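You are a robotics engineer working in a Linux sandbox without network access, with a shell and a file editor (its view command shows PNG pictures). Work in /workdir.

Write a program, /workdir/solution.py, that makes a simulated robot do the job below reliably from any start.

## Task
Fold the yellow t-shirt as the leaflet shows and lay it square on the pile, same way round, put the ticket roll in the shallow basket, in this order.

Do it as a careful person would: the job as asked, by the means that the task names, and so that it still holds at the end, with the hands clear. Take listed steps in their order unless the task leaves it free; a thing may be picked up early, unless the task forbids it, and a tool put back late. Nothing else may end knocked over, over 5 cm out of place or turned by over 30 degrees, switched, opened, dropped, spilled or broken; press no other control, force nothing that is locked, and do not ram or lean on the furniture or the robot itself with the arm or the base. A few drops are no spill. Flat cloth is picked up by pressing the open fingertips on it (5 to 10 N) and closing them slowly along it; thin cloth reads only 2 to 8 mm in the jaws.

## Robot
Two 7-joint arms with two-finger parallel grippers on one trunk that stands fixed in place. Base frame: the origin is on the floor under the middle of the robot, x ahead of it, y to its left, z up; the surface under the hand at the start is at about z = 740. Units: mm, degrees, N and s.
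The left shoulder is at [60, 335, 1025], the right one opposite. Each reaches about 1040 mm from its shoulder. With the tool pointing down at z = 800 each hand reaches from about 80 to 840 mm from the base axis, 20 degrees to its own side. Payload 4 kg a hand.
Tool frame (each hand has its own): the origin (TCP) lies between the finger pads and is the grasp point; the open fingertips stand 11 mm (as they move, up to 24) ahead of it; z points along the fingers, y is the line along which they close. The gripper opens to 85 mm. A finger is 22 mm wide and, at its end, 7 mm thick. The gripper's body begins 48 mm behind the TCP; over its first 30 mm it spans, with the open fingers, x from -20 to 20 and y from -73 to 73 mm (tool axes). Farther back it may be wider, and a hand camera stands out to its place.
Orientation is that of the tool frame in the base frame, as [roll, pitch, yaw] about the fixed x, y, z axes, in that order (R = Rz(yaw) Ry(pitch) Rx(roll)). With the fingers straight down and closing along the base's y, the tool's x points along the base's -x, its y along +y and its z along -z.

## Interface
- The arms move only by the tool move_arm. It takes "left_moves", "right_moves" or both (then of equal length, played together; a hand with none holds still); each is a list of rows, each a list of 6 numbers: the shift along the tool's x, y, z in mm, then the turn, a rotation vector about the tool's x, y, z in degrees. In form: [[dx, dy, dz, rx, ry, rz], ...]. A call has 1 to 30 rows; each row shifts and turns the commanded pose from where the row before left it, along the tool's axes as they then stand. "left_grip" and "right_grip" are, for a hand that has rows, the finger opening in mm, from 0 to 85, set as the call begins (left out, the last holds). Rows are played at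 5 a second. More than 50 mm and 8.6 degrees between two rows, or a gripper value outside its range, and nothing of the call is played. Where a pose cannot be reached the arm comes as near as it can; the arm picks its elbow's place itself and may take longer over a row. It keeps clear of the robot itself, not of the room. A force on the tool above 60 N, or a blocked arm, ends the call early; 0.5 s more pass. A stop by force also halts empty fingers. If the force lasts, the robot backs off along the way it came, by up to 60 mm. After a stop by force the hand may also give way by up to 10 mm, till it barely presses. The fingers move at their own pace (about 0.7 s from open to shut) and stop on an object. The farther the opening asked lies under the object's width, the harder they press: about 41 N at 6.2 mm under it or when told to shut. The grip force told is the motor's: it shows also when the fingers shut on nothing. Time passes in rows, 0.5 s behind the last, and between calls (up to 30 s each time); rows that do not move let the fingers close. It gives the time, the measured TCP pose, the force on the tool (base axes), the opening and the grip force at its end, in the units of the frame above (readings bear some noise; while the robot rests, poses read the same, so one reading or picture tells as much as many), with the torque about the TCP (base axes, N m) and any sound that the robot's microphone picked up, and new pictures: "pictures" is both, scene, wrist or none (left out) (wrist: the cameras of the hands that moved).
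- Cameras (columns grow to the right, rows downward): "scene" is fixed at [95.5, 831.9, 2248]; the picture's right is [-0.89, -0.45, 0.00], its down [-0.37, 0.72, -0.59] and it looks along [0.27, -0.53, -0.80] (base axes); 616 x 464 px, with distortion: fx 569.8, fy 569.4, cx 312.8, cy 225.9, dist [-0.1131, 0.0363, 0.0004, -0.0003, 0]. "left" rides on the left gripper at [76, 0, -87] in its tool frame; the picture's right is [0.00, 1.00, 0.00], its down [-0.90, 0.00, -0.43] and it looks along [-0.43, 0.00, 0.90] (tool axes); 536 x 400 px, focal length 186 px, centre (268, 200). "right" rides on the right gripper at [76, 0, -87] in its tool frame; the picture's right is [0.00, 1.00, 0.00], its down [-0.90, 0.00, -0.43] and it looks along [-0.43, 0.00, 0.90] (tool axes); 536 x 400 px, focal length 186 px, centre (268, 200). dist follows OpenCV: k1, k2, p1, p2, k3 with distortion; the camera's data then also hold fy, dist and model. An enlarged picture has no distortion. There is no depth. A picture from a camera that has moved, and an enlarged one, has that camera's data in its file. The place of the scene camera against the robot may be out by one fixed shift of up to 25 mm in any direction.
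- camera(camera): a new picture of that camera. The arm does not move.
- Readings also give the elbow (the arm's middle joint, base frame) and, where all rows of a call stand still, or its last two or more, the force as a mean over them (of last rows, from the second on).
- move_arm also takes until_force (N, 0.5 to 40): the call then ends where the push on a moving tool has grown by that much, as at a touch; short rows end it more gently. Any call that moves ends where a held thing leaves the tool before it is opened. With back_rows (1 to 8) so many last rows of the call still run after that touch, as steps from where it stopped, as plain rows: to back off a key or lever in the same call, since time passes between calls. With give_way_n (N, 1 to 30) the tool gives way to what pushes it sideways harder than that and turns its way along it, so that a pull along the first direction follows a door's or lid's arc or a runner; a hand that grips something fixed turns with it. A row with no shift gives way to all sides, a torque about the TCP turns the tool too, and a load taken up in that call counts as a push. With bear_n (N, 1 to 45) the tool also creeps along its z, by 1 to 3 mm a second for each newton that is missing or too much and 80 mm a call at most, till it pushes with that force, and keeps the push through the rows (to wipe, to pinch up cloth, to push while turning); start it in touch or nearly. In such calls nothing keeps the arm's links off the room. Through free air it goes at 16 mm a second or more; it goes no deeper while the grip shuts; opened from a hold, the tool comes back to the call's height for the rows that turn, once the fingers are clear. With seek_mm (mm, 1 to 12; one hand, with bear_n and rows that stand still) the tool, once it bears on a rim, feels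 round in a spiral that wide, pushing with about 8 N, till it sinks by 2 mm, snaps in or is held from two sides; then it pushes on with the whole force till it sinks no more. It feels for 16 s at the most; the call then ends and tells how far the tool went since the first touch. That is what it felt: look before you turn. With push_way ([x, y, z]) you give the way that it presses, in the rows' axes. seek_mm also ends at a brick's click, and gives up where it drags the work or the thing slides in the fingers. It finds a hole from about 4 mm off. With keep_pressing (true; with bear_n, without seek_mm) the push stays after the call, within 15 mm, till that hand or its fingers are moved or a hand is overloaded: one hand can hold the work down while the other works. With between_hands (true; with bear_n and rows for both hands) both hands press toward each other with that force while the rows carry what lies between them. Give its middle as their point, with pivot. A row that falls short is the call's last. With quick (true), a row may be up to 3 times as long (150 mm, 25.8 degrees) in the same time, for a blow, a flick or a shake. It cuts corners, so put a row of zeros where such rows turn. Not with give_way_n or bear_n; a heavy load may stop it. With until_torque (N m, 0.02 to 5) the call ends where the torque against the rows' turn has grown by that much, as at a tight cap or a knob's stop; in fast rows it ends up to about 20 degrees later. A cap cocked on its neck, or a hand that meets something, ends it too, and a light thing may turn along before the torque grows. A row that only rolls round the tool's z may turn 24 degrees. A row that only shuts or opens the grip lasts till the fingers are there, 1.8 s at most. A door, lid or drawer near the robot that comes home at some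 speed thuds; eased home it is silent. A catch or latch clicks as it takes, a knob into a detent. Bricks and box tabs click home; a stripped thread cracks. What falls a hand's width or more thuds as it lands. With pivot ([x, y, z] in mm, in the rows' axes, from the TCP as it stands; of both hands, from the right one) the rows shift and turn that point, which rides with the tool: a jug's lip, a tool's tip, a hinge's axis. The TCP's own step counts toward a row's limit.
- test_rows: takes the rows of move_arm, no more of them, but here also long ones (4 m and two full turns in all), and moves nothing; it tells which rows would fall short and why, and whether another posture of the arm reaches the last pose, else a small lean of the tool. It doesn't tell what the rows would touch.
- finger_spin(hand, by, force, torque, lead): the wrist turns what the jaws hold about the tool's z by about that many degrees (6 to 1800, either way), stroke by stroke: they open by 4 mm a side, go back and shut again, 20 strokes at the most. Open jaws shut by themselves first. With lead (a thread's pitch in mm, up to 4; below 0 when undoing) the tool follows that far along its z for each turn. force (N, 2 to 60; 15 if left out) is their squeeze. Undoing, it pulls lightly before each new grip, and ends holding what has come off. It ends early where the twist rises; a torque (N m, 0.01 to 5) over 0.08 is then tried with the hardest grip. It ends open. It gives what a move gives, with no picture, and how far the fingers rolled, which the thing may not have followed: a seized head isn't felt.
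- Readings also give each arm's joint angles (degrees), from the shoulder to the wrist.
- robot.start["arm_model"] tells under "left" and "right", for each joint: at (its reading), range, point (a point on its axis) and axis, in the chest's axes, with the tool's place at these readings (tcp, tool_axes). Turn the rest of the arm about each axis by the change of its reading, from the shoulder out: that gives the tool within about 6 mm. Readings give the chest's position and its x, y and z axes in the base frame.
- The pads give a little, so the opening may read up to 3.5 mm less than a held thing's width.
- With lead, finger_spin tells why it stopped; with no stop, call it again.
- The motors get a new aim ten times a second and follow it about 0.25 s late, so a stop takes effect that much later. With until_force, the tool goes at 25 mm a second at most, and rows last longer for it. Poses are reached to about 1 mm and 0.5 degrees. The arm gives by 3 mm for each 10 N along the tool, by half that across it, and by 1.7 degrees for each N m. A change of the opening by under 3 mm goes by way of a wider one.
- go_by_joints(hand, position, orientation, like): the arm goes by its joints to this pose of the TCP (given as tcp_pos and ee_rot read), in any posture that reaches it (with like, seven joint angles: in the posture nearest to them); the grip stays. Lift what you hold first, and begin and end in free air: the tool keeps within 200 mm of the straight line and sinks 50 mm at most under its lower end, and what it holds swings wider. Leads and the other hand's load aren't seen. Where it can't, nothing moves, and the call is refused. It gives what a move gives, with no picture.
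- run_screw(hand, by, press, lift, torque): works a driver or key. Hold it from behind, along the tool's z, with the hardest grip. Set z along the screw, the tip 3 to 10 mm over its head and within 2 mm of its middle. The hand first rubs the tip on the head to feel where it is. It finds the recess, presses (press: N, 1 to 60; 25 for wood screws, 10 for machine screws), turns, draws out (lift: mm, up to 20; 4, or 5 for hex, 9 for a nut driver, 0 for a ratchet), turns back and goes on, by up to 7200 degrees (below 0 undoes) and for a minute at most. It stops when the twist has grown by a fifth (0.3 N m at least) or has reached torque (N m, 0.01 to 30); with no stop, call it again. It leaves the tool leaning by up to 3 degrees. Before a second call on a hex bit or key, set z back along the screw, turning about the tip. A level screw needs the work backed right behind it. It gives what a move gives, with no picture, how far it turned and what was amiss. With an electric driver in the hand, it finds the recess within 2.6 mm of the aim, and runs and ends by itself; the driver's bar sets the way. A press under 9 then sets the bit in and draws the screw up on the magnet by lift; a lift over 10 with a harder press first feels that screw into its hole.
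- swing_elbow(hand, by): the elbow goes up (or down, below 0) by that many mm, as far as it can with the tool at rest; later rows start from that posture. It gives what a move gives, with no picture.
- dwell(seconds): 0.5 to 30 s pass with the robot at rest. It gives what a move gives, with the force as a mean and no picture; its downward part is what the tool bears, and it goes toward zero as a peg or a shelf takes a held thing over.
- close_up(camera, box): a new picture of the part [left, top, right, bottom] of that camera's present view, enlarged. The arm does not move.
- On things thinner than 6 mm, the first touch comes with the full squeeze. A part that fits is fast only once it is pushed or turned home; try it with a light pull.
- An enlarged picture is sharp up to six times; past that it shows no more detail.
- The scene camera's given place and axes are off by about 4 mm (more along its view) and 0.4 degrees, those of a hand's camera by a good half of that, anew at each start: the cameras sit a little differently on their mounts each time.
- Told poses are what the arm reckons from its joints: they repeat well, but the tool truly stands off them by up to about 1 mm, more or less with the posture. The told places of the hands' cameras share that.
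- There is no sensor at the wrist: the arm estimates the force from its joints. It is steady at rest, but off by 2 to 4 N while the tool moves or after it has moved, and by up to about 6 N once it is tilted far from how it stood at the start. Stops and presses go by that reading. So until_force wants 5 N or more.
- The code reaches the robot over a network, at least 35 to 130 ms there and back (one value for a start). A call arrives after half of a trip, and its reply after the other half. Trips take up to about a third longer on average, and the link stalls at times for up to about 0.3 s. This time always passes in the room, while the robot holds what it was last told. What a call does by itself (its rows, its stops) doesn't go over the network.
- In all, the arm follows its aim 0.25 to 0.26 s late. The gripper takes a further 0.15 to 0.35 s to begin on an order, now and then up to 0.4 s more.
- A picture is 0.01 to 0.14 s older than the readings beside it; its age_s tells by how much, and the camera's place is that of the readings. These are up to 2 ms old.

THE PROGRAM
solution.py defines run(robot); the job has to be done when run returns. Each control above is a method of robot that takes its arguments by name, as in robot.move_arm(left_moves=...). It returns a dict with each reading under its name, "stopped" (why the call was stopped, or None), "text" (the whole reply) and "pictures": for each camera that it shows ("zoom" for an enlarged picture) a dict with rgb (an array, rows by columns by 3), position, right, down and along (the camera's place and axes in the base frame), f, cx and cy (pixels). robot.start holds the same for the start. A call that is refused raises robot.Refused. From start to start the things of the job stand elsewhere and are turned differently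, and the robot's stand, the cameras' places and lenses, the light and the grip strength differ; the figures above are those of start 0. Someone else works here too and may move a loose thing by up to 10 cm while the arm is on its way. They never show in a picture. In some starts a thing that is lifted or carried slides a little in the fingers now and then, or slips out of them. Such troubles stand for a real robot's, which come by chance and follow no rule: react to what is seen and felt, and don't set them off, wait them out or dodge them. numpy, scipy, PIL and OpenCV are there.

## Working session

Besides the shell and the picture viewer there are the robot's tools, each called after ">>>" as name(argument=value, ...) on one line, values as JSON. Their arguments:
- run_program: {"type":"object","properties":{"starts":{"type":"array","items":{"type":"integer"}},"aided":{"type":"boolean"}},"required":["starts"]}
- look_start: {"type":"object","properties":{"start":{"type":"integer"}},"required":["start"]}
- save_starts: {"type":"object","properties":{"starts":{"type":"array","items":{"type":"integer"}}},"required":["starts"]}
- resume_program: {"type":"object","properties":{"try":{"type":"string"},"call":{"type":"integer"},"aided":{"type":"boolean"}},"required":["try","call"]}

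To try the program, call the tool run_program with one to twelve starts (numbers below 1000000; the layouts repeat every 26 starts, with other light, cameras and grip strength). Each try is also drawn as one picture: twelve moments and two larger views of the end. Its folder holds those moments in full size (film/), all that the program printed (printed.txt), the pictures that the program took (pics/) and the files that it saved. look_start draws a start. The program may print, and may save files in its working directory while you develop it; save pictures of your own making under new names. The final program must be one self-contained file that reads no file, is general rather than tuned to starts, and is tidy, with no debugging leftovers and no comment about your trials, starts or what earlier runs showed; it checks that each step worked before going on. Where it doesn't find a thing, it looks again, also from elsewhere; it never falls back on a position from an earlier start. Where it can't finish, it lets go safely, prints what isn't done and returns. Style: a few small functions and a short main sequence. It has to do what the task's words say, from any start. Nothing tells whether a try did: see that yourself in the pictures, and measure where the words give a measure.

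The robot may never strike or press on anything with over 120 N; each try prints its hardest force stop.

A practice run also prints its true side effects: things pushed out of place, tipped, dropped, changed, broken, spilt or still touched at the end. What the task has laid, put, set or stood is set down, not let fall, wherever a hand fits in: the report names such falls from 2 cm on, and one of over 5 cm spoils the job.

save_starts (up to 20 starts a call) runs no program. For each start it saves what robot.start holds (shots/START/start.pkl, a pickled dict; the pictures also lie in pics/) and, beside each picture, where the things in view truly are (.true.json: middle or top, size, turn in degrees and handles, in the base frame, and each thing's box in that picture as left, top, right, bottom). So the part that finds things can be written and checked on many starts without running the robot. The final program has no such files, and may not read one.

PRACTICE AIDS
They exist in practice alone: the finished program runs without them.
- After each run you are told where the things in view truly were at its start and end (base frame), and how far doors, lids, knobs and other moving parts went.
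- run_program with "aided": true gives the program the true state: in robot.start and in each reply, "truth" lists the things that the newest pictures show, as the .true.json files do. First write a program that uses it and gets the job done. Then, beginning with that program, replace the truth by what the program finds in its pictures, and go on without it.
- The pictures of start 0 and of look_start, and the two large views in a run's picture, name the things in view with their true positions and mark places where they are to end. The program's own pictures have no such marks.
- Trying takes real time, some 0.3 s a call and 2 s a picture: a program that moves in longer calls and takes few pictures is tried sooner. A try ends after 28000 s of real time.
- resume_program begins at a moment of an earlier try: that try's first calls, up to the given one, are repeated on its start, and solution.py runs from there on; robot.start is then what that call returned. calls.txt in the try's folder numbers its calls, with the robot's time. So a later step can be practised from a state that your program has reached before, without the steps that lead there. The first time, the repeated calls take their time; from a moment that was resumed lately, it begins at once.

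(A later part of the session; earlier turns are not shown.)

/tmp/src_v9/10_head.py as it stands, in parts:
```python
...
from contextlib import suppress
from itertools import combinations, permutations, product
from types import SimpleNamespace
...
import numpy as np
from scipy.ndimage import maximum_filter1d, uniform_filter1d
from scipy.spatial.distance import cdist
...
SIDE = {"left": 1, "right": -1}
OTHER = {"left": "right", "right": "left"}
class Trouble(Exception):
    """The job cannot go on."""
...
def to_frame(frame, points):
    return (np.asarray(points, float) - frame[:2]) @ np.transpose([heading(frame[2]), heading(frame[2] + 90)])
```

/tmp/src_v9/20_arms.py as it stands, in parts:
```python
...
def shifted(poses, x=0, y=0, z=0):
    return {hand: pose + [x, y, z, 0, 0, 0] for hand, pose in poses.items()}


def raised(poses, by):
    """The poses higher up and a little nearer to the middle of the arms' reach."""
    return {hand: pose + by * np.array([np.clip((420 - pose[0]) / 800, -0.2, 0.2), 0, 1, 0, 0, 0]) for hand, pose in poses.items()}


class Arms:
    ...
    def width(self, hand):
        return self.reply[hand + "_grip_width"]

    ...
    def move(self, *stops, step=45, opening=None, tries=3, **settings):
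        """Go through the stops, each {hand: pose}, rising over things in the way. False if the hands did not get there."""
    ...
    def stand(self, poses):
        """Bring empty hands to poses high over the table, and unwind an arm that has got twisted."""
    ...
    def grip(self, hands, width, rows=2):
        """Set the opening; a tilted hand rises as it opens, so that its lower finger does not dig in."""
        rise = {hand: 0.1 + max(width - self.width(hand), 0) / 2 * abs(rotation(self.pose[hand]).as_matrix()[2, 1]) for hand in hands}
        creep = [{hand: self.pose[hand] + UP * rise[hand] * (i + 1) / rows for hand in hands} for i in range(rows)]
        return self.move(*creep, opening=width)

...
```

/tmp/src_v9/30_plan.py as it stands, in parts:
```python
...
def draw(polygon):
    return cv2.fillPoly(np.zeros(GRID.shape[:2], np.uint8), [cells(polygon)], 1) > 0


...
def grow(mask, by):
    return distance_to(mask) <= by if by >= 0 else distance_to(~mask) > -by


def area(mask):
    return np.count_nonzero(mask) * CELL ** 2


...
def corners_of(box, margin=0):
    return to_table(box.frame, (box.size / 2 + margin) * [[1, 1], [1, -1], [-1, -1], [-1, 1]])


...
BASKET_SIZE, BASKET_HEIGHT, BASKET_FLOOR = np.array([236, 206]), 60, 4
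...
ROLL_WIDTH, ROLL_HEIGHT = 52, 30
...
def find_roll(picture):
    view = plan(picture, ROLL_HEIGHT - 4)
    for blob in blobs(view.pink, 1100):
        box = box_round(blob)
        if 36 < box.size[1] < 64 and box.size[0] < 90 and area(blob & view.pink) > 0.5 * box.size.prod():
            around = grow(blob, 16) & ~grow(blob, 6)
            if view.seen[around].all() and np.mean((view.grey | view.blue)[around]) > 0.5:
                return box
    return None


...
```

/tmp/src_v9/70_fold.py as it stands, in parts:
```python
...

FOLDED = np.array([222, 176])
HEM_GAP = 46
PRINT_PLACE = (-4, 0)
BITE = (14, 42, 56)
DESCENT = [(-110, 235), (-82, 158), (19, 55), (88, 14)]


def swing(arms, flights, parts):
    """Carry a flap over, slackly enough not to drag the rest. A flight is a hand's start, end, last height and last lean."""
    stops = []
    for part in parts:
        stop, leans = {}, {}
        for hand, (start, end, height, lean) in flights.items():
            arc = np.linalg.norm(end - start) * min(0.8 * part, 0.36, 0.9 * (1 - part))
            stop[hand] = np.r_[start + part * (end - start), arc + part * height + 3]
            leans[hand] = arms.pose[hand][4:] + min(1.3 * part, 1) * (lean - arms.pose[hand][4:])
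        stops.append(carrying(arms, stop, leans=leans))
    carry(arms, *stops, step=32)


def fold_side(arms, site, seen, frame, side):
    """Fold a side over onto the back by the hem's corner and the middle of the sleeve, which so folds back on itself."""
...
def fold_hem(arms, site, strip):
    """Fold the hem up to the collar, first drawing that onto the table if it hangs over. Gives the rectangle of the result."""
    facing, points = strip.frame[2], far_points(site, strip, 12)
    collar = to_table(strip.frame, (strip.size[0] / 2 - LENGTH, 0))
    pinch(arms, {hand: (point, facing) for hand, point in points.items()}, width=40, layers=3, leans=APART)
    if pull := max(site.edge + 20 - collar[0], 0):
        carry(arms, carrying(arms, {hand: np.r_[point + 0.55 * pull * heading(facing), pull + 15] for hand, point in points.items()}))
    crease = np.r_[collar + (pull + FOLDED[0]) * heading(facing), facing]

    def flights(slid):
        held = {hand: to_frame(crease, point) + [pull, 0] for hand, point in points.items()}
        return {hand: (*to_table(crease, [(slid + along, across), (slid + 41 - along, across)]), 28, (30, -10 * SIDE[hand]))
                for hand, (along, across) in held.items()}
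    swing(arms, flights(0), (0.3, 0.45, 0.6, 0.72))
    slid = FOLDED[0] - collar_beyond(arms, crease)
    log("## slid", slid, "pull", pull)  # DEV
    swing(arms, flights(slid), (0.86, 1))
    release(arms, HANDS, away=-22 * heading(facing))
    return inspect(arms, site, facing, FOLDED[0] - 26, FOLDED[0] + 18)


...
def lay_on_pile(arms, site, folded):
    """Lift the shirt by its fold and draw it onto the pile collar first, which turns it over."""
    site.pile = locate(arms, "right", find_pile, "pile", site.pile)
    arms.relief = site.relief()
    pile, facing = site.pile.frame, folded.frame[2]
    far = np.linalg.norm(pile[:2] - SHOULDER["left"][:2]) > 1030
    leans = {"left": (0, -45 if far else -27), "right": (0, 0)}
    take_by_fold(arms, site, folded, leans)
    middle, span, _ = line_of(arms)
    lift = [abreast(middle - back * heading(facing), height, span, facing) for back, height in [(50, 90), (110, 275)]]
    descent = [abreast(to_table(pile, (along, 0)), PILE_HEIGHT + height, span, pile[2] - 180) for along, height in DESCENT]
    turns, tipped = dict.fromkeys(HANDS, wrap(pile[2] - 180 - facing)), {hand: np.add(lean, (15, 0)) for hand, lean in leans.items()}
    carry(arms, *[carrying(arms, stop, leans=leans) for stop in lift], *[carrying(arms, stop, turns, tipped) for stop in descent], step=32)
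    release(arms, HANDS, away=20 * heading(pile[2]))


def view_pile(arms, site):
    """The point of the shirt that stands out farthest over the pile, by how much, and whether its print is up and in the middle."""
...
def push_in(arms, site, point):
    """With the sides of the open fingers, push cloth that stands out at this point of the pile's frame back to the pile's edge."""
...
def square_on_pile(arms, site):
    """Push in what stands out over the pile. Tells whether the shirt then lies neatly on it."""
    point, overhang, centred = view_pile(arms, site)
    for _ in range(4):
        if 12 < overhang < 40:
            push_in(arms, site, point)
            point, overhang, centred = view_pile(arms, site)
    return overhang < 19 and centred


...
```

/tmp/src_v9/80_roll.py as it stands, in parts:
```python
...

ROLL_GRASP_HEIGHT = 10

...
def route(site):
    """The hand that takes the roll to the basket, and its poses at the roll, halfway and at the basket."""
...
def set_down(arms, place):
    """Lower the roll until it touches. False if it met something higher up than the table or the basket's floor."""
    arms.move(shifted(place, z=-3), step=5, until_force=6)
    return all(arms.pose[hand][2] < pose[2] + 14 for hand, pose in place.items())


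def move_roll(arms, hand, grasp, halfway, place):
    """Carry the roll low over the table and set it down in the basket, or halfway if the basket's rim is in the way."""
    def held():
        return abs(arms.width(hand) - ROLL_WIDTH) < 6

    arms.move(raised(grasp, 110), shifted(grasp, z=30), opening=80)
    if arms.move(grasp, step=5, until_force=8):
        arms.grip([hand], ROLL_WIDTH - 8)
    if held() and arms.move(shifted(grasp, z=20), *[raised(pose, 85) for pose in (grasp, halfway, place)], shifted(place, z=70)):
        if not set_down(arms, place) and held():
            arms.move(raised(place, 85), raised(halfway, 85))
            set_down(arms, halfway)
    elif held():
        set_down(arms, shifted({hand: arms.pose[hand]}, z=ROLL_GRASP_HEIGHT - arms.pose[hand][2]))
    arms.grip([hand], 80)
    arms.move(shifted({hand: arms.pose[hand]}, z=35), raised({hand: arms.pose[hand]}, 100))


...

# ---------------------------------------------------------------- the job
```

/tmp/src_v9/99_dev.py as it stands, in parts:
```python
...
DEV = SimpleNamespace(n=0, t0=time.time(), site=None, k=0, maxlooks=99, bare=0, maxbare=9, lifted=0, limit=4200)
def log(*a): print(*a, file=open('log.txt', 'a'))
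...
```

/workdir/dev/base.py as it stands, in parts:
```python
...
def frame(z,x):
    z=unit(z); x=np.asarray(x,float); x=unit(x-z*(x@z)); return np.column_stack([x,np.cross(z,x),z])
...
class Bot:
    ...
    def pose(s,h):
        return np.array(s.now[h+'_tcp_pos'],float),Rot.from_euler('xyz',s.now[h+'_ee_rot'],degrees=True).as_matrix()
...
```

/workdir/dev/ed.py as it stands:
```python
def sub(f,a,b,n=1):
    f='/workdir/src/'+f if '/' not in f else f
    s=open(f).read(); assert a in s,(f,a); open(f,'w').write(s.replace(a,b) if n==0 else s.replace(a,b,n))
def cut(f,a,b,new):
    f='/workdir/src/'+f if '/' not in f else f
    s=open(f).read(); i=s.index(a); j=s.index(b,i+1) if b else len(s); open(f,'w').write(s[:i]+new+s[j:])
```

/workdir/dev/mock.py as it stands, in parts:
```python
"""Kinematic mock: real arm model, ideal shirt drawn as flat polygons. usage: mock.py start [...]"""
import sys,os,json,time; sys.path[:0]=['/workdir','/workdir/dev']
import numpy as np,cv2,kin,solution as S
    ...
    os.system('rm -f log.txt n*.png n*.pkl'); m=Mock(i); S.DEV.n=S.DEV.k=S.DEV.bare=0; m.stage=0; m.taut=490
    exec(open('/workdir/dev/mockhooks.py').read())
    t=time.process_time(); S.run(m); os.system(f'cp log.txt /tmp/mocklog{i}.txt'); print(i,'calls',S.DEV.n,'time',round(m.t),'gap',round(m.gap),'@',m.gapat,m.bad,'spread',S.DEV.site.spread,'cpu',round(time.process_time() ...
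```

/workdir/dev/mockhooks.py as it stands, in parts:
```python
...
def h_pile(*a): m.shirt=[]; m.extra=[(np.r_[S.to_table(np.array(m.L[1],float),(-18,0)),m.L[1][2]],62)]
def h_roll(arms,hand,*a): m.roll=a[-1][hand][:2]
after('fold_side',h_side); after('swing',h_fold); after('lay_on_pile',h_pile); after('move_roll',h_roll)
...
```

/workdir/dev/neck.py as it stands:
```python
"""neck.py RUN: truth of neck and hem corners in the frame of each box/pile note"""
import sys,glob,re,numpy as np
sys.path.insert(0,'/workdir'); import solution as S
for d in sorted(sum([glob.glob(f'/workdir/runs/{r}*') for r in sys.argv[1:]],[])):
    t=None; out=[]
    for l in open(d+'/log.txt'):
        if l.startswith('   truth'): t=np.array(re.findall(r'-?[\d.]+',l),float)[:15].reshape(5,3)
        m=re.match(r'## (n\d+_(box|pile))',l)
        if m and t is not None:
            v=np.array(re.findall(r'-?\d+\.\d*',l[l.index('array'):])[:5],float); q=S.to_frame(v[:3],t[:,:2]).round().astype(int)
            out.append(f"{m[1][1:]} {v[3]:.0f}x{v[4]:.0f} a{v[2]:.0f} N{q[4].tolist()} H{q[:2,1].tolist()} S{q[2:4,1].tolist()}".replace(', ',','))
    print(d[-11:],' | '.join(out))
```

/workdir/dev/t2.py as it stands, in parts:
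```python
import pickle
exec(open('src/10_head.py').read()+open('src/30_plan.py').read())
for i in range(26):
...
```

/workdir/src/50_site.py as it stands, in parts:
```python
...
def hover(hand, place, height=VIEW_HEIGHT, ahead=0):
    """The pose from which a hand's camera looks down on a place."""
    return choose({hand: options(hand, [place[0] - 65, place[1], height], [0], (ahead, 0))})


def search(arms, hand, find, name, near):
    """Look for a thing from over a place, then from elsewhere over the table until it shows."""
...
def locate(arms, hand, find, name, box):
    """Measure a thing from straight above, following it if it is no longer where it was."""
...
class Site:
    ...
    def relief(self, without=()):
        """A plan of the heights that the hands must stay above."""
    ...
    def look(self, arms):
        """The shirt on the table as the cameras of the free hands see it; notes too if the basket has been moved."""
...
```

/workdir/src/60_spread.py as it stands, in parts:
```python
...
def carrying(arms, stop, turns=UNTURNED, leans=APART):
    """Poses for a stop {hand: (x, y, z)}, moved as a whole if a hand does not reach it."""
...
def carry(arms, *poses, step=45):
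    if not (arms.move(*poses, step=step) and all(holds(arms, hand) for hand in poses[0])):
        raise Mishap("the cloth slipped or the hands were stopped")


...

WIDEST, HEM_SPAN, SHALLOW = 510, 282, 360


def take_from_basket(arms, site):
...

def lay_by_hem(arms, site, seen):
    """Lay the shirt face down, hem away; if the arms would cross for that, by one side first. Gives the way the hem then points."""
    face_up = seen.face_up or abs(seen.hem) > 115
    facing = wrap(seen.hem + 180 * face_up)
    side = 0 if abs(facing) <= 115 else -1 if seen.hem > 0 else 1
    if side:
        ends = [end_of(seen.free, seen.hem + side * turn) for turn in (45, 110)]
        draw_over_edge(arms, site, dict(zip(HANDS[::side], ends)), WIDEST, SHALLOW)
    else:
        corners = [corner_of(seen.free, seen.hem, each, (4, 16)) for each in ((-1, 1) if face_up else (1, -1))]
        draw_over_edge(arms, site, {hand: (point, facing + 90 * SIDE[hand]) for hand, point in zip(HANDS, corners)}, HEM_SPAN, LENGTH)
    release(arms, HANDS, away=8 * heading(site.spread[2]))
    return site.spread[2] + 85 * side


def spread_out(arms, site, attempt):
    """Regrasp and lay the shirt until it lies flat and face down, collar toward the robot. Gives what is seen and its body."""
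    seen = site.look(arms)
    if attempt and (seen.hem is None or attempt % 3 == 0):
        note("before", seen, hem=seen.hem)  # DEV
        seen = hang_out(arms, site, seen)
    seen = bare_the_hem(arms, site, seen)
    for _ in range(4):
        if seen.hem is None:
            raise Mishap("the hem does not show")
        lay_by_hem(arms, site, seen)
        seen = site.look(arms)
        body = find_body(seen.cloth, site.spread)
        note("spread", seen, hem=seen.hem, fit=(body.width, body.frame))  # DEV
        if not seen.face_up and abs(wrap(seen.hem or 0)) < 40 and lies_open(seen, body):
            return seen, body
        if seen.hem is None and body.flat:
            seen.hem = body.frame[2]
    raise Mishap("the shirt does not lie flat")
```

```bash
cd /workdir; cat > /tmp/e7.py <<'EOF'
import sys; sys.path.insert(0,'/workdir/dev')
from ed import *
sub('60_spread.py','''        lay_by_hem(arms, site, seen)
        seen = site.look(arms)''','''        expected = lay_by_hem(arms, site, seen)
        seen = site.look(arms)''')
sub('60_spread.py','''        if seen.hem is None and body.flat:
            seen.hem = body.frame[2]''','''        if seen.hem is None and (body.flat or area(seen.cloth) > NEARLY_OPEN):
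            seen.hem = expected''')
sub('60_spread.py','WIDEST, HEM_SPAN, SHALLOW = 510, 282, 360\n','WIDEST, HEM_SPAN, SHALLOW = 510, 282, 360\nNEARLY_OPEN = 105000\n')
sub('70_fold.py','''    carry(arms, *stops, step=32)


def fold_side''','''    arms.move(*stops, step=32)


def fold_side''')
sub('70_fold.py','FOLDED = np.array([222, 176])','FOLDED = np.array([214, 176])')
sub('70_fold.py','[(-110, 235), (-82, 158), (19, 55), (88, 14)]','[(-115, 230), (-87, 154), (14, 54), (81, 14)]')
sub('70_fold.py','FOLDED[0] - 26, FOLDED[0] + 18','FOLDED[0] - 22, FOLDED[0] + 24')
sub('70_fold.py','''    carry(arms, *[carrying(arms, stop, leans=leans) for stop in lift], *[carrying(arms, stop, turns, tipped) for stop in descent], step=32)
''','''    over_pile, *down = [carrying(arms, stop, turns, tipped) for stop in descent]
    carry(arms, *[carrying(arms, stop, leans=leans) for stop in lift], over_pile, step=32)
    arms.robot.dwell(seconds=SETTLING)
    carry(arms, *down, step=28)
''')
sub('70_fold.py','BITE = (14, 42, 56)\n','BITE = (14, 42, 56)\nSETTLING = 1.5\n')
cut('70_fold.py','''    for _ in range(4):
        if 12 < overhang''','    return overhang < 19','''    before = 42
    while 14 < overhang < before - 2:
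        push_in(arms, site, point)
        before, (point, overhang, centred) = overhang, view_pile(arms, site)
''')
sub('30_plan.py','36 < box.size[1] < 64','28 < box.size[1] < 64')
cut('80_roll.py','def move_roll(','# ---------------------------------------------------------------- the job','''def move_roll(arms, site, hand, grasp, halfway, place):
    """Carry the roll low over the table and set it down in the basket, or halfway if the basket's rim is in the way."""
    def held():
        return ROLL_HEIGHT - 6 < arms.width(hand) < ROLL_WIDTH + 10

    def travel(*poses):
        in_the_way = grow(draw(corners_of(site.pile)) | draw(corners_of(site.basket)), 60)
        bare, arms.relief = arms.relief, np.maximum(arms.relief, OVER_THINGS * in_the_way)
        arrived = arms.move(*[shifted(pose, z=25) for pose in poses], step=25)
        arms.relief = bare
        return arrived

    arms.relief = site.relief(without=[site.roll, site.basket])
    arms.move(raised(grasp, 110), shifted(grasp, z=30), opening=80)
    if arms.move(grasp, step=5, until_force=8):
        arms.grip([hand], ROLL_HEIGHT - 12)
    if held() and travel(grasp, halfway, place):
        if not set_down(arms, place) and held() and travel(place, halfway):
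            set_down(arms, halfway)
    elif held():
        set_down(arms, shifted({hand: arms.pose[hand]}, z=ROLL_GRASP_HEIGHT - arms.pose[hand][2]))
    arms.grip([hand], 80)
    arms.move(shifted({hand: arms.pose[hand]}, z=35), raised({hand: arms.pose[hand]}, 100))
    site.roll.frame[:2] = arms.pose[hand][:2]


def put_roll_away(arms, site):
    """Put the roll in the basket, looking afresh each time, until it is seen lying there."""
    site.roll = site.roll or search(arms, "right", find_roll, "ticket roll", site.pile.frame[:2] + [150, 0])
    carrier = route(site)[0]
    for _ in range(8):
        hand = carrier
        arms.stand(hover(OTHER[hand], (430, -620 * SIDE[hand])))
        site.basket = locate(arms, hand, find_basket, "basket", site.basket)
        if (inside := find_roll(site.basket.picture)) and np.all(abs(to_frame(site.basket.frame, inside.frame[:2])) < BASKET_SIZE / 2):
            return
        site.roll = locate(arms, hand, find_roll, "ticket roll", site.roll)
        log("## roll", site.roll.frame, site.roll.size)  # DEV
        carrier, poses = route(site)
        if carrier == hand:
            move_roll(arms, site, hand, *poses)
    raise Trouble("the ticket roll could not be put in the basket")


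''')
sub('80_roll.py','ROLL_GRASP_HEIGHT = 10','ROLL_GRASP_HEIGHT, OVER_THINGS = 10, 92')
sub('10_head.py','combinations, permutations, product','combinations, product')
sub('10_head.py','maximum_filter1d, uniform_filter1d','uniform_filter1d')
sub('/workdir/dev/mockhooks.py','def h_roll(arms,hand,*a)','def h_roll(arms,site,hand,*a)')
EOF
python3 /tmp/e7.py && ./build.sh && cat mockall.sh && ./mockall.sh
```

```text
#!/bin/bash
cd /workdir; export OMP_NUM_THREADS=1 OPENBLAS_NUM_THREADS=1
(M=b python3 dev/mock.py 0 1 3 4 5 6 7 8 & python3 dev/mock.py 9 12 15 17 18 19 21; wait) 2>&1 | cut -c1-300 | tail -30
9 calls 149 time 240 gap 33 @ 75 [] spread [ 282.  -191.8  -12. ] cpu 14
12 calls 149 time 241 gap 12 @ 88 [] spread [ 398. -190.    0.] cpu 16
15 calls 147 time 233 gap 38 @ 124 [] spread [190.  249.7  -4. ] cpu 20
17 calls 141 time 224 gap 3 @ 72 [] spread [262.  45.   0.] cpu 21
18 calls 144 time 234 gap 39 @ 121 [] spread [ 276.  -180.2    0. ] cpu 19
19 calls 145 time 226 gap 13 @ 82 [] spread [286.  18.  16.] cpu 22
21 calls 141 time 222 gap 17 @ 72 [] spread [232.   14.8   0. ] cpu 25
0 calls 141 time 227 gap 11 @ 78 [] spread [ 210.  -144.9   -4. ] cpu 15
1 calls 140 time 223 gap 5 @ 71 [] spread [294.    4.8   4. ] cpu 14
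3 calls 141 time 225 gap 9 @ 83 [] spread [280.  -40.7   8. ] cpu 18
4 calls 144 time 234 gap -6 @ 72 [] spread [382.  -22.7   0. ] cpu 20
5 calls 149 time 244 gap 2 @ 44 [] spread [ 338.  -243.1    0. ] cpu 18
6 calls 147 time 231 gap -3 @ 75 [] spread [388. -15.   8.] cpu 21
7 calls 142 time 232 gap 10 @ 83 [] spread [ 292.  -185.8   12. ] cpu 26
8 calls 140 time 224 gap 14 @ 82 [] spread [280.  -87.7   0. ] cpu 22
```

>>> run_program(starts=[16,20,22,23,24,25], aided=true)

```text
start 16: the program ran to its end; ended at 333 s after 143 calls; force stops 0; side effects: none; picture: runs/032_start16/film.png
truly, at the start (base frame, mm): yellow t-shirt middle [516.0, 262.0, 782.0], its own corners (two of the hem, then the upper outer ends) [[485.0, 238.0, 746.0], [519.0, 287.0, 745.0], [528.0, 349.0, 745.0], [538.0, 196.0, 745.0]], the middle of its top edge [525.0, 306.0, 796.0], 18% lying open; ticket roll middle [774.0, -386.0, 755.0], turned 98.0 degrees; folded yellow t-shirt middle [522.0, -497.0, 771.0], turned -91.0 degrees; folded yellow t-shirt middle [532.0, -494.0, 750.0], turned -93.0 degrees; raffle lollipop carton middle [780.0, 325.0, 890.0], turned -92.0 degrees; mint chew carton middle [780.0, -647.0, 890.0], turned -93.0 degrees; shallow basket middle [508.0, 267.0, 770.0], turned -114.0 degrees; mint chew carton middle [780.0, -647.0, 790.0], turned -89.0 degrees; raffle lollipop carton middle [780.0, 325.0, 790.0], turned -88.0 degrees
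truly, at the end (base frame, mm): yellow t-shirt middle [466.0, -99.0, 756.0], its own corners (two of the hem, then the upper outer ends) [[482.0, -131.0, 742.0], [486.0, 75.0, 741.0], [397.0, 54.0, 741.0], [465.0, -359.0, 741.0]], the middle of its top edge [489.0, -134.0, 742.0], 37% lying open; shirt basket top [508.0, 267.0, 744.0], turned -114.0 degrees; folded yellow t-shirt middle [523.0, -497.0, 771.0], turned -91.0 degrees; folded yellow t-shirt middle [533.0, -495.0, 750.0], turned -94.0 degrees

start 20: the program ran to its end; ended at 269 s after 132 calls; force stops 0; side effects: none; picture: runs/032_start20/film.png
truly, at the start (base frame, mm): yellow t-shirt middle [519.0, 336.0, 782.0], its own corners (two of the hem, then the upper outer ends) [[493.0, 307.0, 746.0], [518.0, 361.0, 745.0], [517.0, 423.0, 745.0], [553.0, 274.0, 745.0]], the middle of its top edge [521.0, 381.0, 796.0], 18% lying open; ticket roll middle [735.0, -346.0, 755.0], turned -173.0 degrees; shallow basket middle [510.0, 339.0, 770.0], turned -104.0 degrees; raffle lollipop carton middle [830.0, 375.0, 890.0], turned -92.0 degrees
truly, at the end (base frame, mm): yellow t-shirt middle [493.0, -466.0, 797.0], its own corners (two of the hem, then the upper outer ends) [[558.0, -420.0, 786.0], [565.0, -504.0, 786.0], [541.0, -479.0, 794.0], [535.0, -377.0, 804.0]], the middle of its top edge [621.0, -471.0, 777.0], 28% lying open; ticket roll middle [511.0, 338.0, 759.0], turned -120.0 degrees; shirt basket top [510.0, 339.0, 744.0], turned -104.0 degrees; shallow basket middle [510.0, 339.0, 770.0], turned -104.0 degrees; raffle lollipop carton middle [830.0, 375.0, 890.0], turned -92.0 degrees

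start 22: the program ran to its end; ended at 380 s after 153 calls; force stops 0; side effects: none; picture: runs/032_start22/film.png
truly, at the start (base frame, mm): yellow t-shirt middle [537.0, 328.0, 782.0], its own corners (two of the hem, then the upper outer ends) [[537.0, 289.0, 746.0], [520.0, 346.0, 745.0], [477.0, 392.0, 745.0], [603.0, 304.0, 745.0]], the middle of its top edge [508.0, 363.0, 796.0], 18% lying open; ticket roll middle [662.0, -434.0, 755.0], turned 65.0 degrees; shallow basket middle [529.0, 324.0, 770.0], turned -62.0 degrees; raffle lollipop carton middle [780.0, 425.0, 890.0], turned -92.0 degrees; leaflet middle [798.0, 50.0, 873.0], turned -90.0 degrees; folded yellow t-shirt middle [468.0, -410.0, 771.0], turned -85.0 degrees
truly, at the end (base frame, mm): yellow t-shirt middle [401.0, 17.0, 754.0], its own corners (two of the hem, then the upper outer ends) [[464.0, -261.0, 758.0], [420.0, -60.0, 741.0], [317.0, 195.0, 741.0], [372.0, 43.0, 741.0]], the middle of its top edge [465.0, 146.0, 743.0], 37% lying open; ticket roll middle [662.0, -434.0, 755.0], turned 65.0 degrees; shirt basket top [529.0, 324.0, 744.0], turned -62.0 degrees; shallow basket middle [529.0, 324.0, 770.0], turned -62.0 degrees; folded yellow t-shirt middle [468.0, -410.0, 771.0], turned -85.0 degrees

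start 23: the program ran to its end; ended at 282 s after 138 calls; force stops 0; side effects: none; picture: runs/032_start23/film.png
truly, at the start (base frame, mm): yellow t-shirt middle [543.0, 287.0, 782.0], its own corners (two of the hem, then the upper outer ends) [[520.0, 255.0, 746.0], [538.0, 311.0, 745.0], [530.0, 374.0, 745.0], [583.0, 229.0, 745.0]], the middle of its top edge [539.0, 332.0, 796.0], 18% lying open; ticket roll middle [717.0, -504.0, 755.0], turned -107.0 degrees; shallow basket middle [533.0, 289.0, 770.0], turned -98.0 degrees
truly, at the end (base frame, mm): yellow t-shirt middle [514.0, -429.0, 798.0], its own corners (two of the hem, then the upper outer ends) [[573.0, -393.0, 787.0], [549.0, -455.0, 790.0], [576.0, -453.0, 793.0], [571.0, -334.0, 779.0]], the middle of its top edge [635.0, -424.0, 783.0], 29% lying open; ticket roll middle [532.0, 289.0, 759.0], turned -40.0 degrees; shirt basket top [533.0, 289.0, 744.0], turned -98.0 degrees; shallow basket middle [533.0, 289.0, 770.0], turned -98.0 degrees; raffle lollipop carton middle [830.0, 325.0, 890.0], turned -92.0 degrees

start 24: the program ran to its end; ended at 291 s after 137 calls; force stops 0; side effects: none; picture: runs/032_start24/film.png
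truly, at the start (base frame, mm): yellow t-shirt middle [476.0, 399.0, 782.0], its own corners (two of the hem, then the upper outer ends) [[465.0, 362.0, 746.0], [464.0, 421.0, 745.0], [435.0, 477.0, 745.0], [533.0, 358.0, 745.0]], the middle of its top edge [458.0, 441.0, 796.0], 18% lying open; ticket roll middle [694.0, -410.0, 755.0], turned 29.0 degrees; shallow basket middle [466.0, 398.0, 770.0], turned -78.0 degrees; raffle lollipop carton middle [780.0, 425.0, 890.0], turned -92.0 degrees; raffle lollipop carton middle [780.0, 425.0, 790.0], turned -88.0 degrees; folded yellow t-shirt middle [442.0, -346.0, 771.0], turned -89.0 degrees; folded yellow t-shirt middle [452.0, -342.0, 750.0], turned -91.0 degrees
truly, at the end (base frame, mm): yellow t-shirt middle [436.0, -334.0, 796.0], its own corners (two of the hem, then the upper outer ends) [[496.0, -284.0, 785.0], [495.0, -361.0, 785.0], [505.0, -363.0, 787.0], [491.0, -253.0, 792.0]], the middle of its top edge [555.0, -321.0, 765.0], 28% lying open; ticket roll middle [471.0, 397.0, 759.0], turned 96.0 degrees; shirt basket top [467.0, 398.0, 744.0], turned -78.0 degrees; shallow basket middle [467.0, 398.0, 770.0], turned -78.0 degrees; raffle lollipop carton middle [780.0, 425.0, 890.0], turned -92.0 degrees

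start 25: the program ran to its end; ended at 332 s after 154 calls; force stops 0; side effects: none; picture: runs/032_start25/film.png
truly, at the start (base frame, mm): yellow t-shirt middle [574.0, 305.0, 782.0], its own corners (two of the hem, then the upper outer ends) [[541.0, 284.0, 746.0], [579.0, 330.0, 745.0], [593.0, 391.0, 745.0], [591.0, 237.0, 745.0]], the middle of its top edge [587.0, 349.0, 796.0], 18% lying open; ticket roll middle [746.0, -325.0, 755.0], turned 72.0 degrees; shallow basket middle [566.0, 310.0, 770.0], turned -119.0 degrees
truly, at the end (base frame, mm): yellow t-shirt middle [519.0, -471.0, 797.0], its own corners (two of the hem, then the upper outer ends) [[595.0, -454.0, 783.0], [563.0, -518.0, 786.0], [562.0, -565.0, 783.0], [593.0, -414.0, 789.0]], the middle of its top edge [632.0, -490.0, 764.0], 27% lying open; ticket roll middle [569.0, 306.0, 759.0], turned 124.0 degrees; shirt basket top [566.0, 310.0, 744.0], turned -119.0 degrees; shallow basket middle [566.0, 310.0, 770.0], turned -119.0 degrees; raffle lollipop carton middle [830.0, 375.0, 890.0], turned -92.0 degrees; raffle lollipop carton middle [830.0, 375.0, 790.0], turned -88.0 degrees
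```

```bash
cd /workdir; ./sm 032
```

```text
== start16: 030 None|s484|042 None|s364|054 up None|!! MISHAP the hem does not show|060_before up None|072 None|s452|084 up None|s426|096 4@-152|s252|111_spread up 2@-1,284|118 lay_by_hem>draw_over_edge>hold_up stopped in row 18 left hand: the held thing left the tool; the commanded|s401|!! MISHAP the cloth slipped out of the fingers|120 fold_and_stack>lower>release left  row 4 row 4: joint 6 at its end 1 is at the shoulder; short by 40 mm an|121 lower>release left  row 1 row 1: joint 6 at its end 1 is at the shoulder; short by 38 mm and 1 degrees|122 release left  row 1 row 1: joint 6 at its end 1 is at the shoulder; short by 36 mm and 1 degrees|131_before None|143 up None|
== start20: 029 None|s492|041 None|s413|053 3@-158|067_spread 1@-9,304|077_side -0|087_box [374,175],b14,d9|104_box [207,182],b11,d11|116_pile over: 7,1836,at: [5,5 ]|
== start22: 029 None|s510|041 None|47 bare_the_hem>draw_over_edge>hold_up stopped in row 22 left hand: the held thing left the tool; the commande|s487|!! MISHAP the cloth slipped out of the fingers|49 fold_and_stack>lower>release left  row 4 row 4: joint 6 at its end 1 is at the shoulder; short by 17 mm and|058_before None|070 None|s510|082 up None|s383|094 1@-76|102 lay_by_hem>draw_over_edge>hold_up stopped in row 11 left hand: the held thing left the tool; the commanded|s267|!! MISHAP the cloth slipped out of the fingers|104 fold_and_stack>lower>release left  row 4 row 4: joint 6 at its end 1 is at the shoulder; short by 19 mm an|112_before None|124 None|130 bare_the_hem>draw_over_edge>hold_up stopped in row 14 left hand: the held thing left the tool; the command|s514|!! MISHAP the cloth slipped out of the fingers|132 fold_and_stack>lower>release left  row 4 row 4: joint 6 at its end 1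 is at the shoulder; short by 16 mm an|141_before None|153 None|
== start23: 029 None|s444|041 None|s354|053 2@77|s282|070_spread 1@-9,304|081_side -0|092_box [385,181],b23,d13|109_box [204,197],b18,d14|122_pile over: 11,1796,at: [6,-0]|
== start24: 029 None|s510|041 up None|s457|053 up 3@-157|067_spread 1@-2,312|077_side -7|087_box [414,174],b8,d13|101_box [221,177],b12,d7|113_pile over: 22,1764,at: [-4,-20]|117_pile over: 18,1664,at: [-4,-18]|121_pile over: 18,1648,at: [-4,-18]|
== start25: 029 None|s507|041 None|s450|053 up 1@-159|067_spread 1@2,311|!! unwind left [-118 -22 -134 66 -12 89 -20]|078_side 2|089_box [423,171],b9,d9|105_box [219,174 ],b10,d8|118_pile over: 20,1836,at: [-12,-17]|122_pile over: 15,1728,at: [-12,-15 ]|126_pile over: 15,1688,at: [-12,-13]|135 put_roll_away>move_roll>travel stopped in row 8 right hand: the held thing left the tool; the commanded po|
```

```bash
cd /workdir; ./lg runs/032_start22 42 50 200; ./lg runs/032_start22 96 103 200;  ./lg runs/032_start22 126 131 200; ./lg runs/032_start16 110 120 200
```

```text
awk: fatal: cannot open file `/workdir/runs/runs/032_start22/log.txt' for reading: No such file or directory
awk: fatal: cannot open file `/workdir/runs/runs/032_start22/log.txt' for reading: No such file or directory
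awk: fatal: cannot open file `/workdir/runs/runs/032_start22/log.txt' for reading: No such file or directory
awk: fatal: cannot open file `/workdir/runs/runs/032_start16/log.txt' for reading: No such file or directory
```

```bash
cd /workdir; python3 dev/neck.py 032; python3 - <<'EOF'
import cv2,glob,numpy as np
fs=sorted(glob.glob('runs/032_start16/n*.png'))+sorted(glob.glob('runs/032_start22/n*.png'))
ims=[]
for f in fs:
    im=cv2.resize(cv2.imread(f),(330,260),interpolation=cv2.INTER_AREA); cv2.putText(im,f[14:-4],(2,14),0,.5,(0,0,255),1); ims.append(im)
while len(ims)%5: ims.append(ims[0]*0)
cv2.imwrite('pics/m.png',np.vstack([np.hstack(ims[i:i+5]) for i in range(0,len(ims),5)]))
EOF
```

```text
032_start16 
032_start20 087_box 375x175 a-7 N[-193,-7] H[14,-12] S[-28,94] | 104_box 208x182 a-5 N[-105,-10] H[15,-25] S[-20,95] | 116_pile 215x180 a182 N[-114,11] H[-42,42] S[17,-85]
032_start22 
032_start23 092_box 386x182 a-9 N[-202,-8] H[26,-8] S[-42,103] | 109_box 205x197 a-3 N[-102,-4] H[30,-14] S[-44,112] | 122_pile 215x177 a180 N[-110,-10] H[-41,21] S[19,-100]
032_start24 087_box 414x174 a-1 N[-210,7] H[23,-6] S[-18,84] | 101_box 221x178 a2 N[-107,10] H[26,-12] S[-17,88] | 113_pile 217x183 a180 N[-112,-23] H[-61,18] S[20,-97] | 117_pile 217x183 a180 N[-113,-22] H[-59,18] S[20,-91] | 121_pile 217x183 a180 N[-113,-22] H[-59,18] S[20,-90]
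032_start25 089_box 424x171 a5 N[-214,-4] H[20,-6] S[-93,66] | 105_box 219x174 a6 N[-110,1] H[14,-20] S[-90,69] | 118_pile 221x182 a166 N[-116,-22] H[-47,24] S[70,-89] | 122_pile 221x182 a166 N[-116,-21] H[-46,24] S[70,-84] | 126_pile 221x182 a166 N[-117,-20] H[-46,24] S[70,-84]
```

View /workdir/pics/m.png

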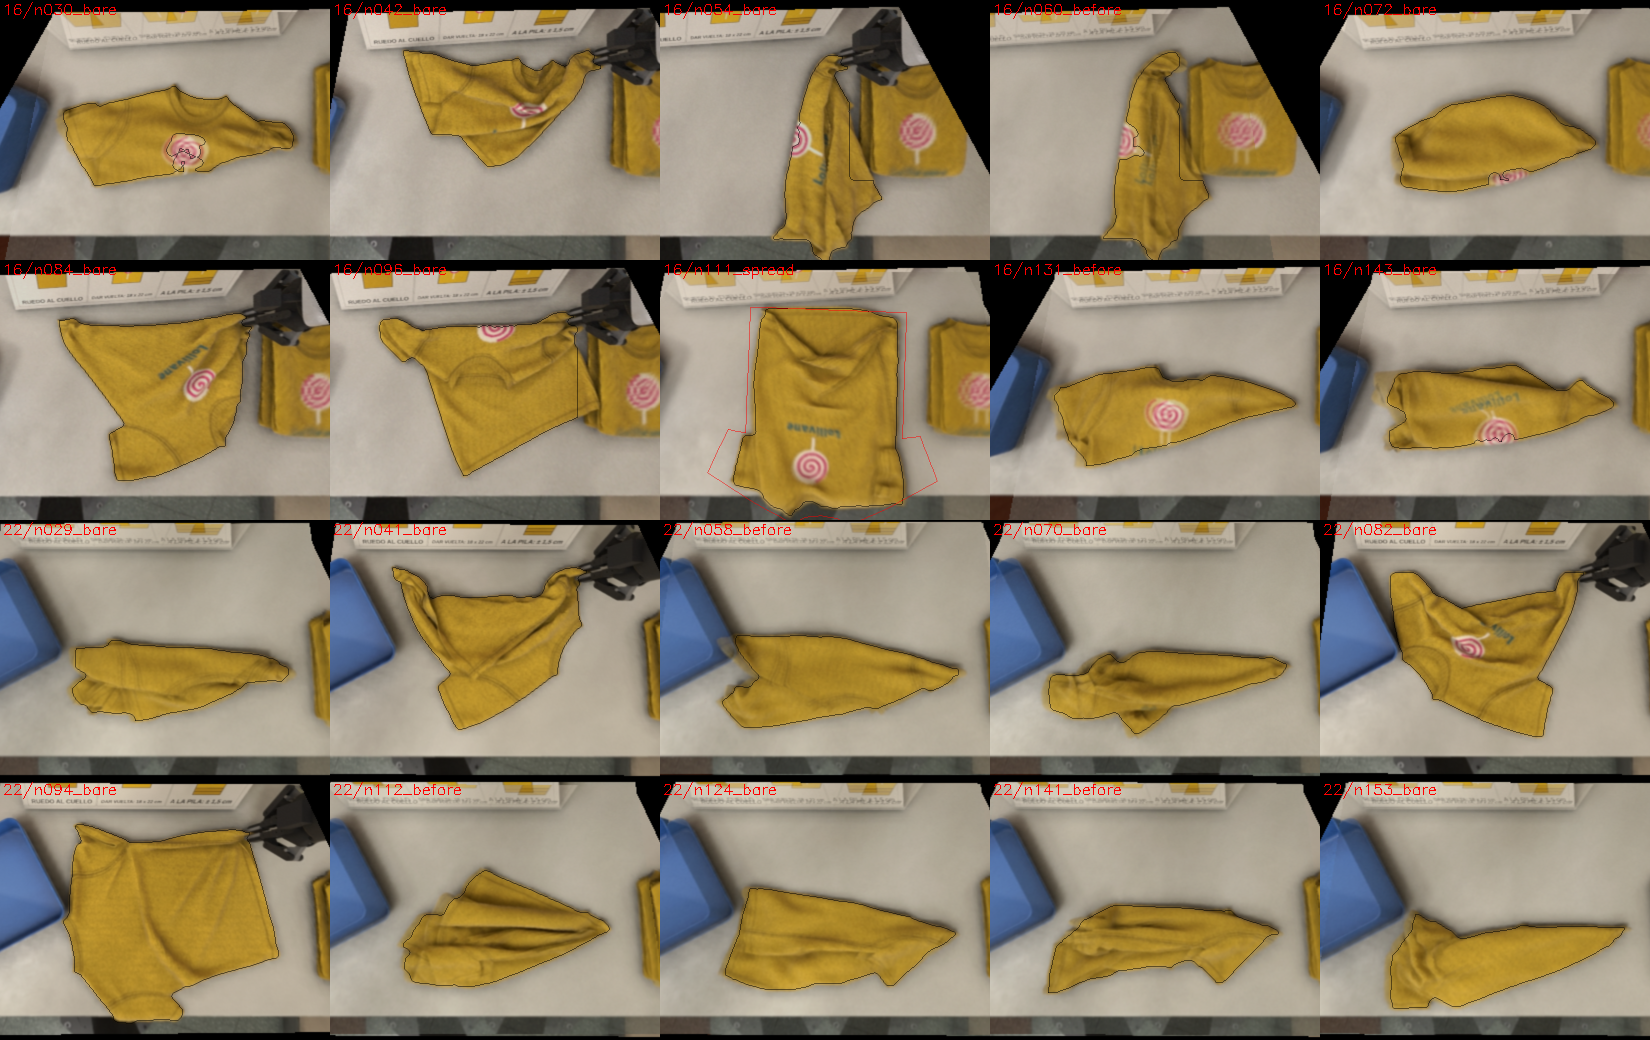

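```bash
cd /workdir; ./lg 032_start22 42 50 200; ./lg 032_start22 96 103 200;  ./lg 032_start22 126 131 200; ./lg 032_start16 110 120 200;  ./lg 032_start16 42 50 200
```

```text
42 [601|89.6] pinch>press l[356 46 783][-10 0 0] F[-1 1 1] w31.5 
43 [620|90.6] pinch>press l[357 45 765][-10 0 0] F[1 2 10] w31.8 
 truth [[658,185,752],[454,40,770],[651,-188,747],[340,44,742]] [506,-159,742] 0.47 784.0 None
44 [704|96.4] pinch>grip l[358 45 766][-10 0 0] F[0 1 11] w4.9 
 truth [[658,185,752],[454,41,770],[651,-188,747],[344,45,751]] [505,-155,744] 0.46 784.0 None
45 [730|98.6] hold_up>carry l[349 60 892][-10 0 -9] F[1 1 -1] w4.5 r[638 -175 892][-90 0 9] F[-1 0 0] w7.3 
 truth [[581,217,751],[447,43,794],[638,-174,870],[336,58,877]] [525,-101,787] 0.34 893.0 None
46 [776|102.4] sweep>carry l[451 177 1193][-90 0 -9] F[-1 2 -1] w4.5 r[451 -196 1193][-90 0 9] F[-1 0 2] w7.3 
 truth [[451,107,819],[432,-137,903],[452,-196,1170],[450,188,1176]] [429,-58,1083] 0.16 1193.0 None
47 [816|107.4] draw_over_edge>hold_up l[452 238 1193][-90 0 -9] F[2 0 -1] w0.0 r[451 -256 1194][-90 0 9] F[0 -1 0] w7.3 stopped in row 22 (left hand): the held thing left the tool; the commanded pose 
 truth [[447,-312,748],[473,-366,921],[452,-256,1171],[396,-393,799]] [467,-326,1033] 0.16 1191.0 None
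## span 487.4987844383252 {'left': (-80.17068076786603)}
!! MISHAP the cloth slipped out of the fingers
48 [829|109.8] release>grip l[451 238 1193][-90 0 -9] F[2 2 -2] w36.0 
 truth [[427,-209,742],[414,-191,869],[452,-256,1171],[463,-200,760]] [422,-186,1016] 0.1 1190.0 None
49 [843|112.4] lower>release l[449 242 1276][-90 0 -9] F[0 0 -2] w36.0 !! left hand out of reach,approached as far as the arm can: row 4 (row 4: joint 6 at its end (1 is at the shoulder); short by 17.
 truth [[427,-209,742],[413,-193,869],[452,-256,1171],[462,-192,760]] [418,-190,1016] 0.1 1190.0 None
50 [857|115.6] stand_aside>stand l[435 471 1113][0 0 0] F[1 2 -1] w85.0 
 truth [[427,-209,742],[413,-193,869],[452,-256,1171],[462,-193,760]] [418,-190,1016] 0.1 1190.0 None
## trail [440. -49. -85.] 200 {'right': (5.000000000000014)}
96 [1635|226.8] bare_the_hem>release r[635 -192 869][-90 0 9] F[-1 0 2] w35.7 
 truth [[657,-196,755],[415,-248,742],[269,6,686],[665,163,755]] [428,167,745] 0.86 768.0 None
97 [1641|231.1] pinch>press l[633 -184 784][-16 15 -4] F[-1 1 0] w31.5 r[420 -241 783][15 3 1] F[-1 -2 0] w31.5 
 truth [[657,-194,756],[415,-248,742],[269,6,686],[665,163,755]] [428,167,745] 0.86 768.0 None
98 [1648|232.1] pinch>press l[633 -184 767][-16 15 -3] F[-2 2 6] w31.8 r[420 -241 766][15 3 1] F[-1 -2 10] w31.8 
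 truth [[658,-192,751],[415,-249,742],[268,6,686],[665,163,755]] [428,167,745] 0.85 768.0 None
99 [1701|237.9] pinch>grip l[635 -183 767][-16 15 -4] F[-1 3 8] w4.5 r[421 -240 766][15 3 1] F[0 0 10] w2.1 
 truth [[659,-202,752],[415,-243,741],[267,5,687],[684,151,752]] [428,167,744] 0.87 767.0 None
100 [1718|240.3] hold_up>carry l[617 -140 890][-16 3 -11] F[1 2 -3] w3.8 r[410 -203 894][15 0 9] F[0 -1 -1] w1.8 
 truth [[656,-170,843],[403,-205,866],[267,3,689],[684,151,751]] [428,167,744] 0.8 882.0 None
101 [1736|243.4] sweep>carry l[450 103 1192][60 0 -9] F[1 1 0] w3.8 r[450 -120 1194][90 0 9] F[0 0 1] w1.8 
 truth [[464,126,1120],[457,-126,1166],[488,-105,810],[447,150,811]] [437,16,757] 0.14 1182.0 None
102 [1751|246.2] draw_over_edge>hold_up l[451 129 1194][60 0 -8] F[0 2 -1] w0.0 r[450 -146 1194][90 0 9] F[0 0 -1] w1.8 stopped in row 11 (left hand): the held thing left the tool; the commanded pose 
 truth [[504,-112,916],[456,-156,1161],[404,-276,834],[454,-103,741]] [385,-218,747] 0.13 1181.0 None
## span 267.4769909437144 {'left': (75.52614659973645),'right': (75.52614659973645)}
!! MISHAP the cloth slipped out of the fingers
103 [1758|247.8] release>grip l[451 129 1194][60 0 -9] F[0 1 -2] w36.0 
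 truth [[516,-132,913],[456,-158,1160],[378,-111,813],[457,-98,741]] [408,-136,742] 0.14 1181.0 None
126 [2005|307.4] pinch>press l[378 184 765][-63 0 0] F[-1 2 10] w32.9 r[452 -247 765][-77 0 0] F[0 0 8] w32.5 
 truth [[382,199,741],[458,159,750],[347,-141,744],[397,-51,751]] [447,-226,741] 0.44 787.0 None
127 [2045|313.2] pinch>grip l[378 182 766][-63 0 0] F[-2 0 10] w5.2 r[453 -246 766][-77 0 0] F[1 0 9] w6.6 
 truth [[373,194,741],[451,157,749],[347,-146,745],[397,-51,750]] [447,-228,741] 0.42 787.0 None
128 [2056|314.6] hold_up>carry l[385 189 894][-63 0 -9]  w3.8 r[457 -242 894][-77 0 9]  w5.9 
 truth [[381,196,867],[431,135,782],[390,-170,795],[393,-54,753]] [451,-220,871] 0.25 897.0 None
129 [2075|317.5] sweep>carry l[450 210 1194][-90 0 -9] F[-1 -1 -2] w3.8 r[450 -228 1194][-90 0 9] F[-1 0 1] w4.9 
 truth [[451,217,1168],[511,51,942],[400,-140,1098],[415,-54,960]] [449,-205,1171] 0.22 1197.0 None
130 [2099|321.5] draw_over_edge>hold_up l[450 252 1195][-90 0 -9] F[0 2 0] w0.0 r[451 -270 1194][-90 0 9] F[-2 -1 0] w4.9 stopped in row 14 (left hand): the held thing left the tool; the commanded pos
 truth [[435,-346,786],[498,-297,832],[382,-207,1099],[427,-344,936]] [449,-248,1171] 0.14 1197.0 None
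## span 514.5491868516125 {'left': (-26.83108538713003),'right': (-13.21168096983692)}
!! MISHAP the cloth slipped out of the fingers
131 [2107|323.1] release>grip l[450 252 1195][-90 0 -9] F[1 1 2] w36.0 
 truth [[466,-121,757],[517,-168,824],[392,-215,1092],[416,-274,917]] [449,-248,1171] 0.1 1197.0 None
112 [1977|261.9] pinch>press l[635 -79 785][35 2 2] F[0 0 1] w32.4 r[327 -32 782][-64 0 0] F[0 0 -1] w31.6 
113 [1982|262.9] pinch>press l[636 -79 765][35 3 2] F[-2 0 4] w32.4 r[328 -32 766][-64 0 0] F[0 -3 14] w32.8 
 truth [[615,-298,745],[662,-83,746],[308,-22,742],[289,-309,755]] [268,-190,711] 0.79 772.0 None
114 [1986|263.6] pinch>press l[636 -80 765][35 3 2] F[-2 0 6] w32.4 r[328 -32 766][-64 0 0] F[1 -2 10] w32.4 
115 [2026|269.4] pinch>grip l[636 -80 766][36 3 2] F[0 -1 6] w4.0 r[329 -31 766][-64 0 0] F[1 -1 11] w5.2 
 truth [[616,-293,745],[656,-72,746],[319,-15,745],[289,-309,755]] [269,-189,712] 0.77 772.0 None
116 [2036|271.1] hold_up>carry l[625 -103 894][35 3 -8] F[-1 -1 1] w2.9 r[325 -64 892][-64 0 9] F[0 1 0] w4.8 
 truth [[617,-281,745],[643,-104,871],[315,-44,873],[290,-307,754]] [278,-182,714] 0.68 882.0 None
117 [2059|275.9] sweep>carry l[454 -38 1194][90 0 -8] F[0 -1 -1] w2.3 r[452 -353 1195][90 0 9] F[0 0 1] w4.4 
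 truth [[471,-30,889],[459,-24,1166],[453,-365,1170],[517,-230,741]] [439,-364,927] 0.18 1182.0 None
118 [2080|280.1] draw_over_edge>hold_up l[454 9 1194][90 0 -8] F[0 -1 1] w0.0 r[452 -400 1194][89 0 7]  w2.9 stopped in row 18 (left hand): the held thing left the tool; the commanded pose is now the 
 truth [[396,-296,743],[487,-335,831],[452,-413,1170],[468,-366,741]] [437,-472,940] 0.12 1180.0 None
## span 401.89245192228447 {'left': (54.67826005313405),'right': (153.67985923613043)}
!! MISHAP the cloth slipped out of the fingers
119 [2087|281.6] release>grip l[454 9 1194][90 0 -8] F[0 -1 0] w36.0 
 truth [[381,-295,743],[460,-315,831],[452,-413,1170],[468,-365,741]] [425,-460,937] 0.12 1180.0 None
120 [2096|283.9] lower>release l[454 13 1255][90 1 -9] F[-1 -2 0] w36.0 !! left hand out of reach,approached as far as the arm can: row 4 (row 4: joint 6 at its end (1 is at the shoulder); short by 40
 truth [[381,-295,743],[467,-318,831],[452,-413,1170],[468,-365,741]] [427,-462,937] 0.13 1180.0 None
43 [623|91.8] pinch>press l[444 -168 783][-4 0 0] F[-1 -2 2] w32.0 
44 [637|92.8] pinch>press l[445 -169 766][-4 0 0] F[-1 1 9] w32.4 
 truth [[659,10,745],[436,-163,741],[641,-379,743],[640,-22,759]] [616,-262,746] 0.37 786.0 None
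45 [726|98.5] pinch>grip l[446 -170 767][-4 0 0] F[0 1 9] w2.9 
 truth [[635,25,744],[437,-166,741],[641,-379,743],[620,-9,759]] [618,-260,745] 0.36 786.0 None
46 [749|100] hold_up>carry l[429 -152 893][-4 0 -9] F[-1 -1 0] w2.3 r[619 -359 894][90 0 9] F[-1 0 1] w4.8 
 truth [[545,21,742],[415,-142,833],[619,-360,866],[539,-13,758]] [624,-253,745] 0.31 888.0 None
47 [786|103.3] sweep>carry l[451 -54 1193][-90 3 -9] F[0 -1 0] w2.0 r[452 -336 1193][90 0 9] F[-1 -1 0] w4.8 
 truth [[397,-24,911],[463,-50,1130],[453,-337,1165],[494,-274,777]] [452,-349,1022] 0.18 1185.0 None
48 [821|107.5] draw_over_edge>hold_up l[451 -10 1194][-90 2 -9] F[0 0 1] w0.8 r[453 -381 1193][90 0 8] F[0 -1 -1] w4.8 stopped in row 18 (left hand):  changed by as much as was asked; the commanded po
 truth [[442,-360,742],[360,-376,882],[453,-383,1165],[495,-419,789]] [431,-407,1026] 0.12 1183.0 None
## span 364.5776272193038 {'left': (-86.40174100553085)}
49 [868|113.3] sweep>carry l[639 -18 769][-90 0 -9] F[0 -1 0] w0.8 r[640 -373 772][90 0 9] F[-2 0 5] w5.2 
 truth [[223,-354,699],[355,-414,742],[640,-375,745],[277,-322,700]] [493,-384,742] 0.35 786.0 None
 piletop [523,-497,771]
50 [882|114.9] release>grip l[639 -18 769][-90 0 -9] F[0 0 1] w36.8 
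```

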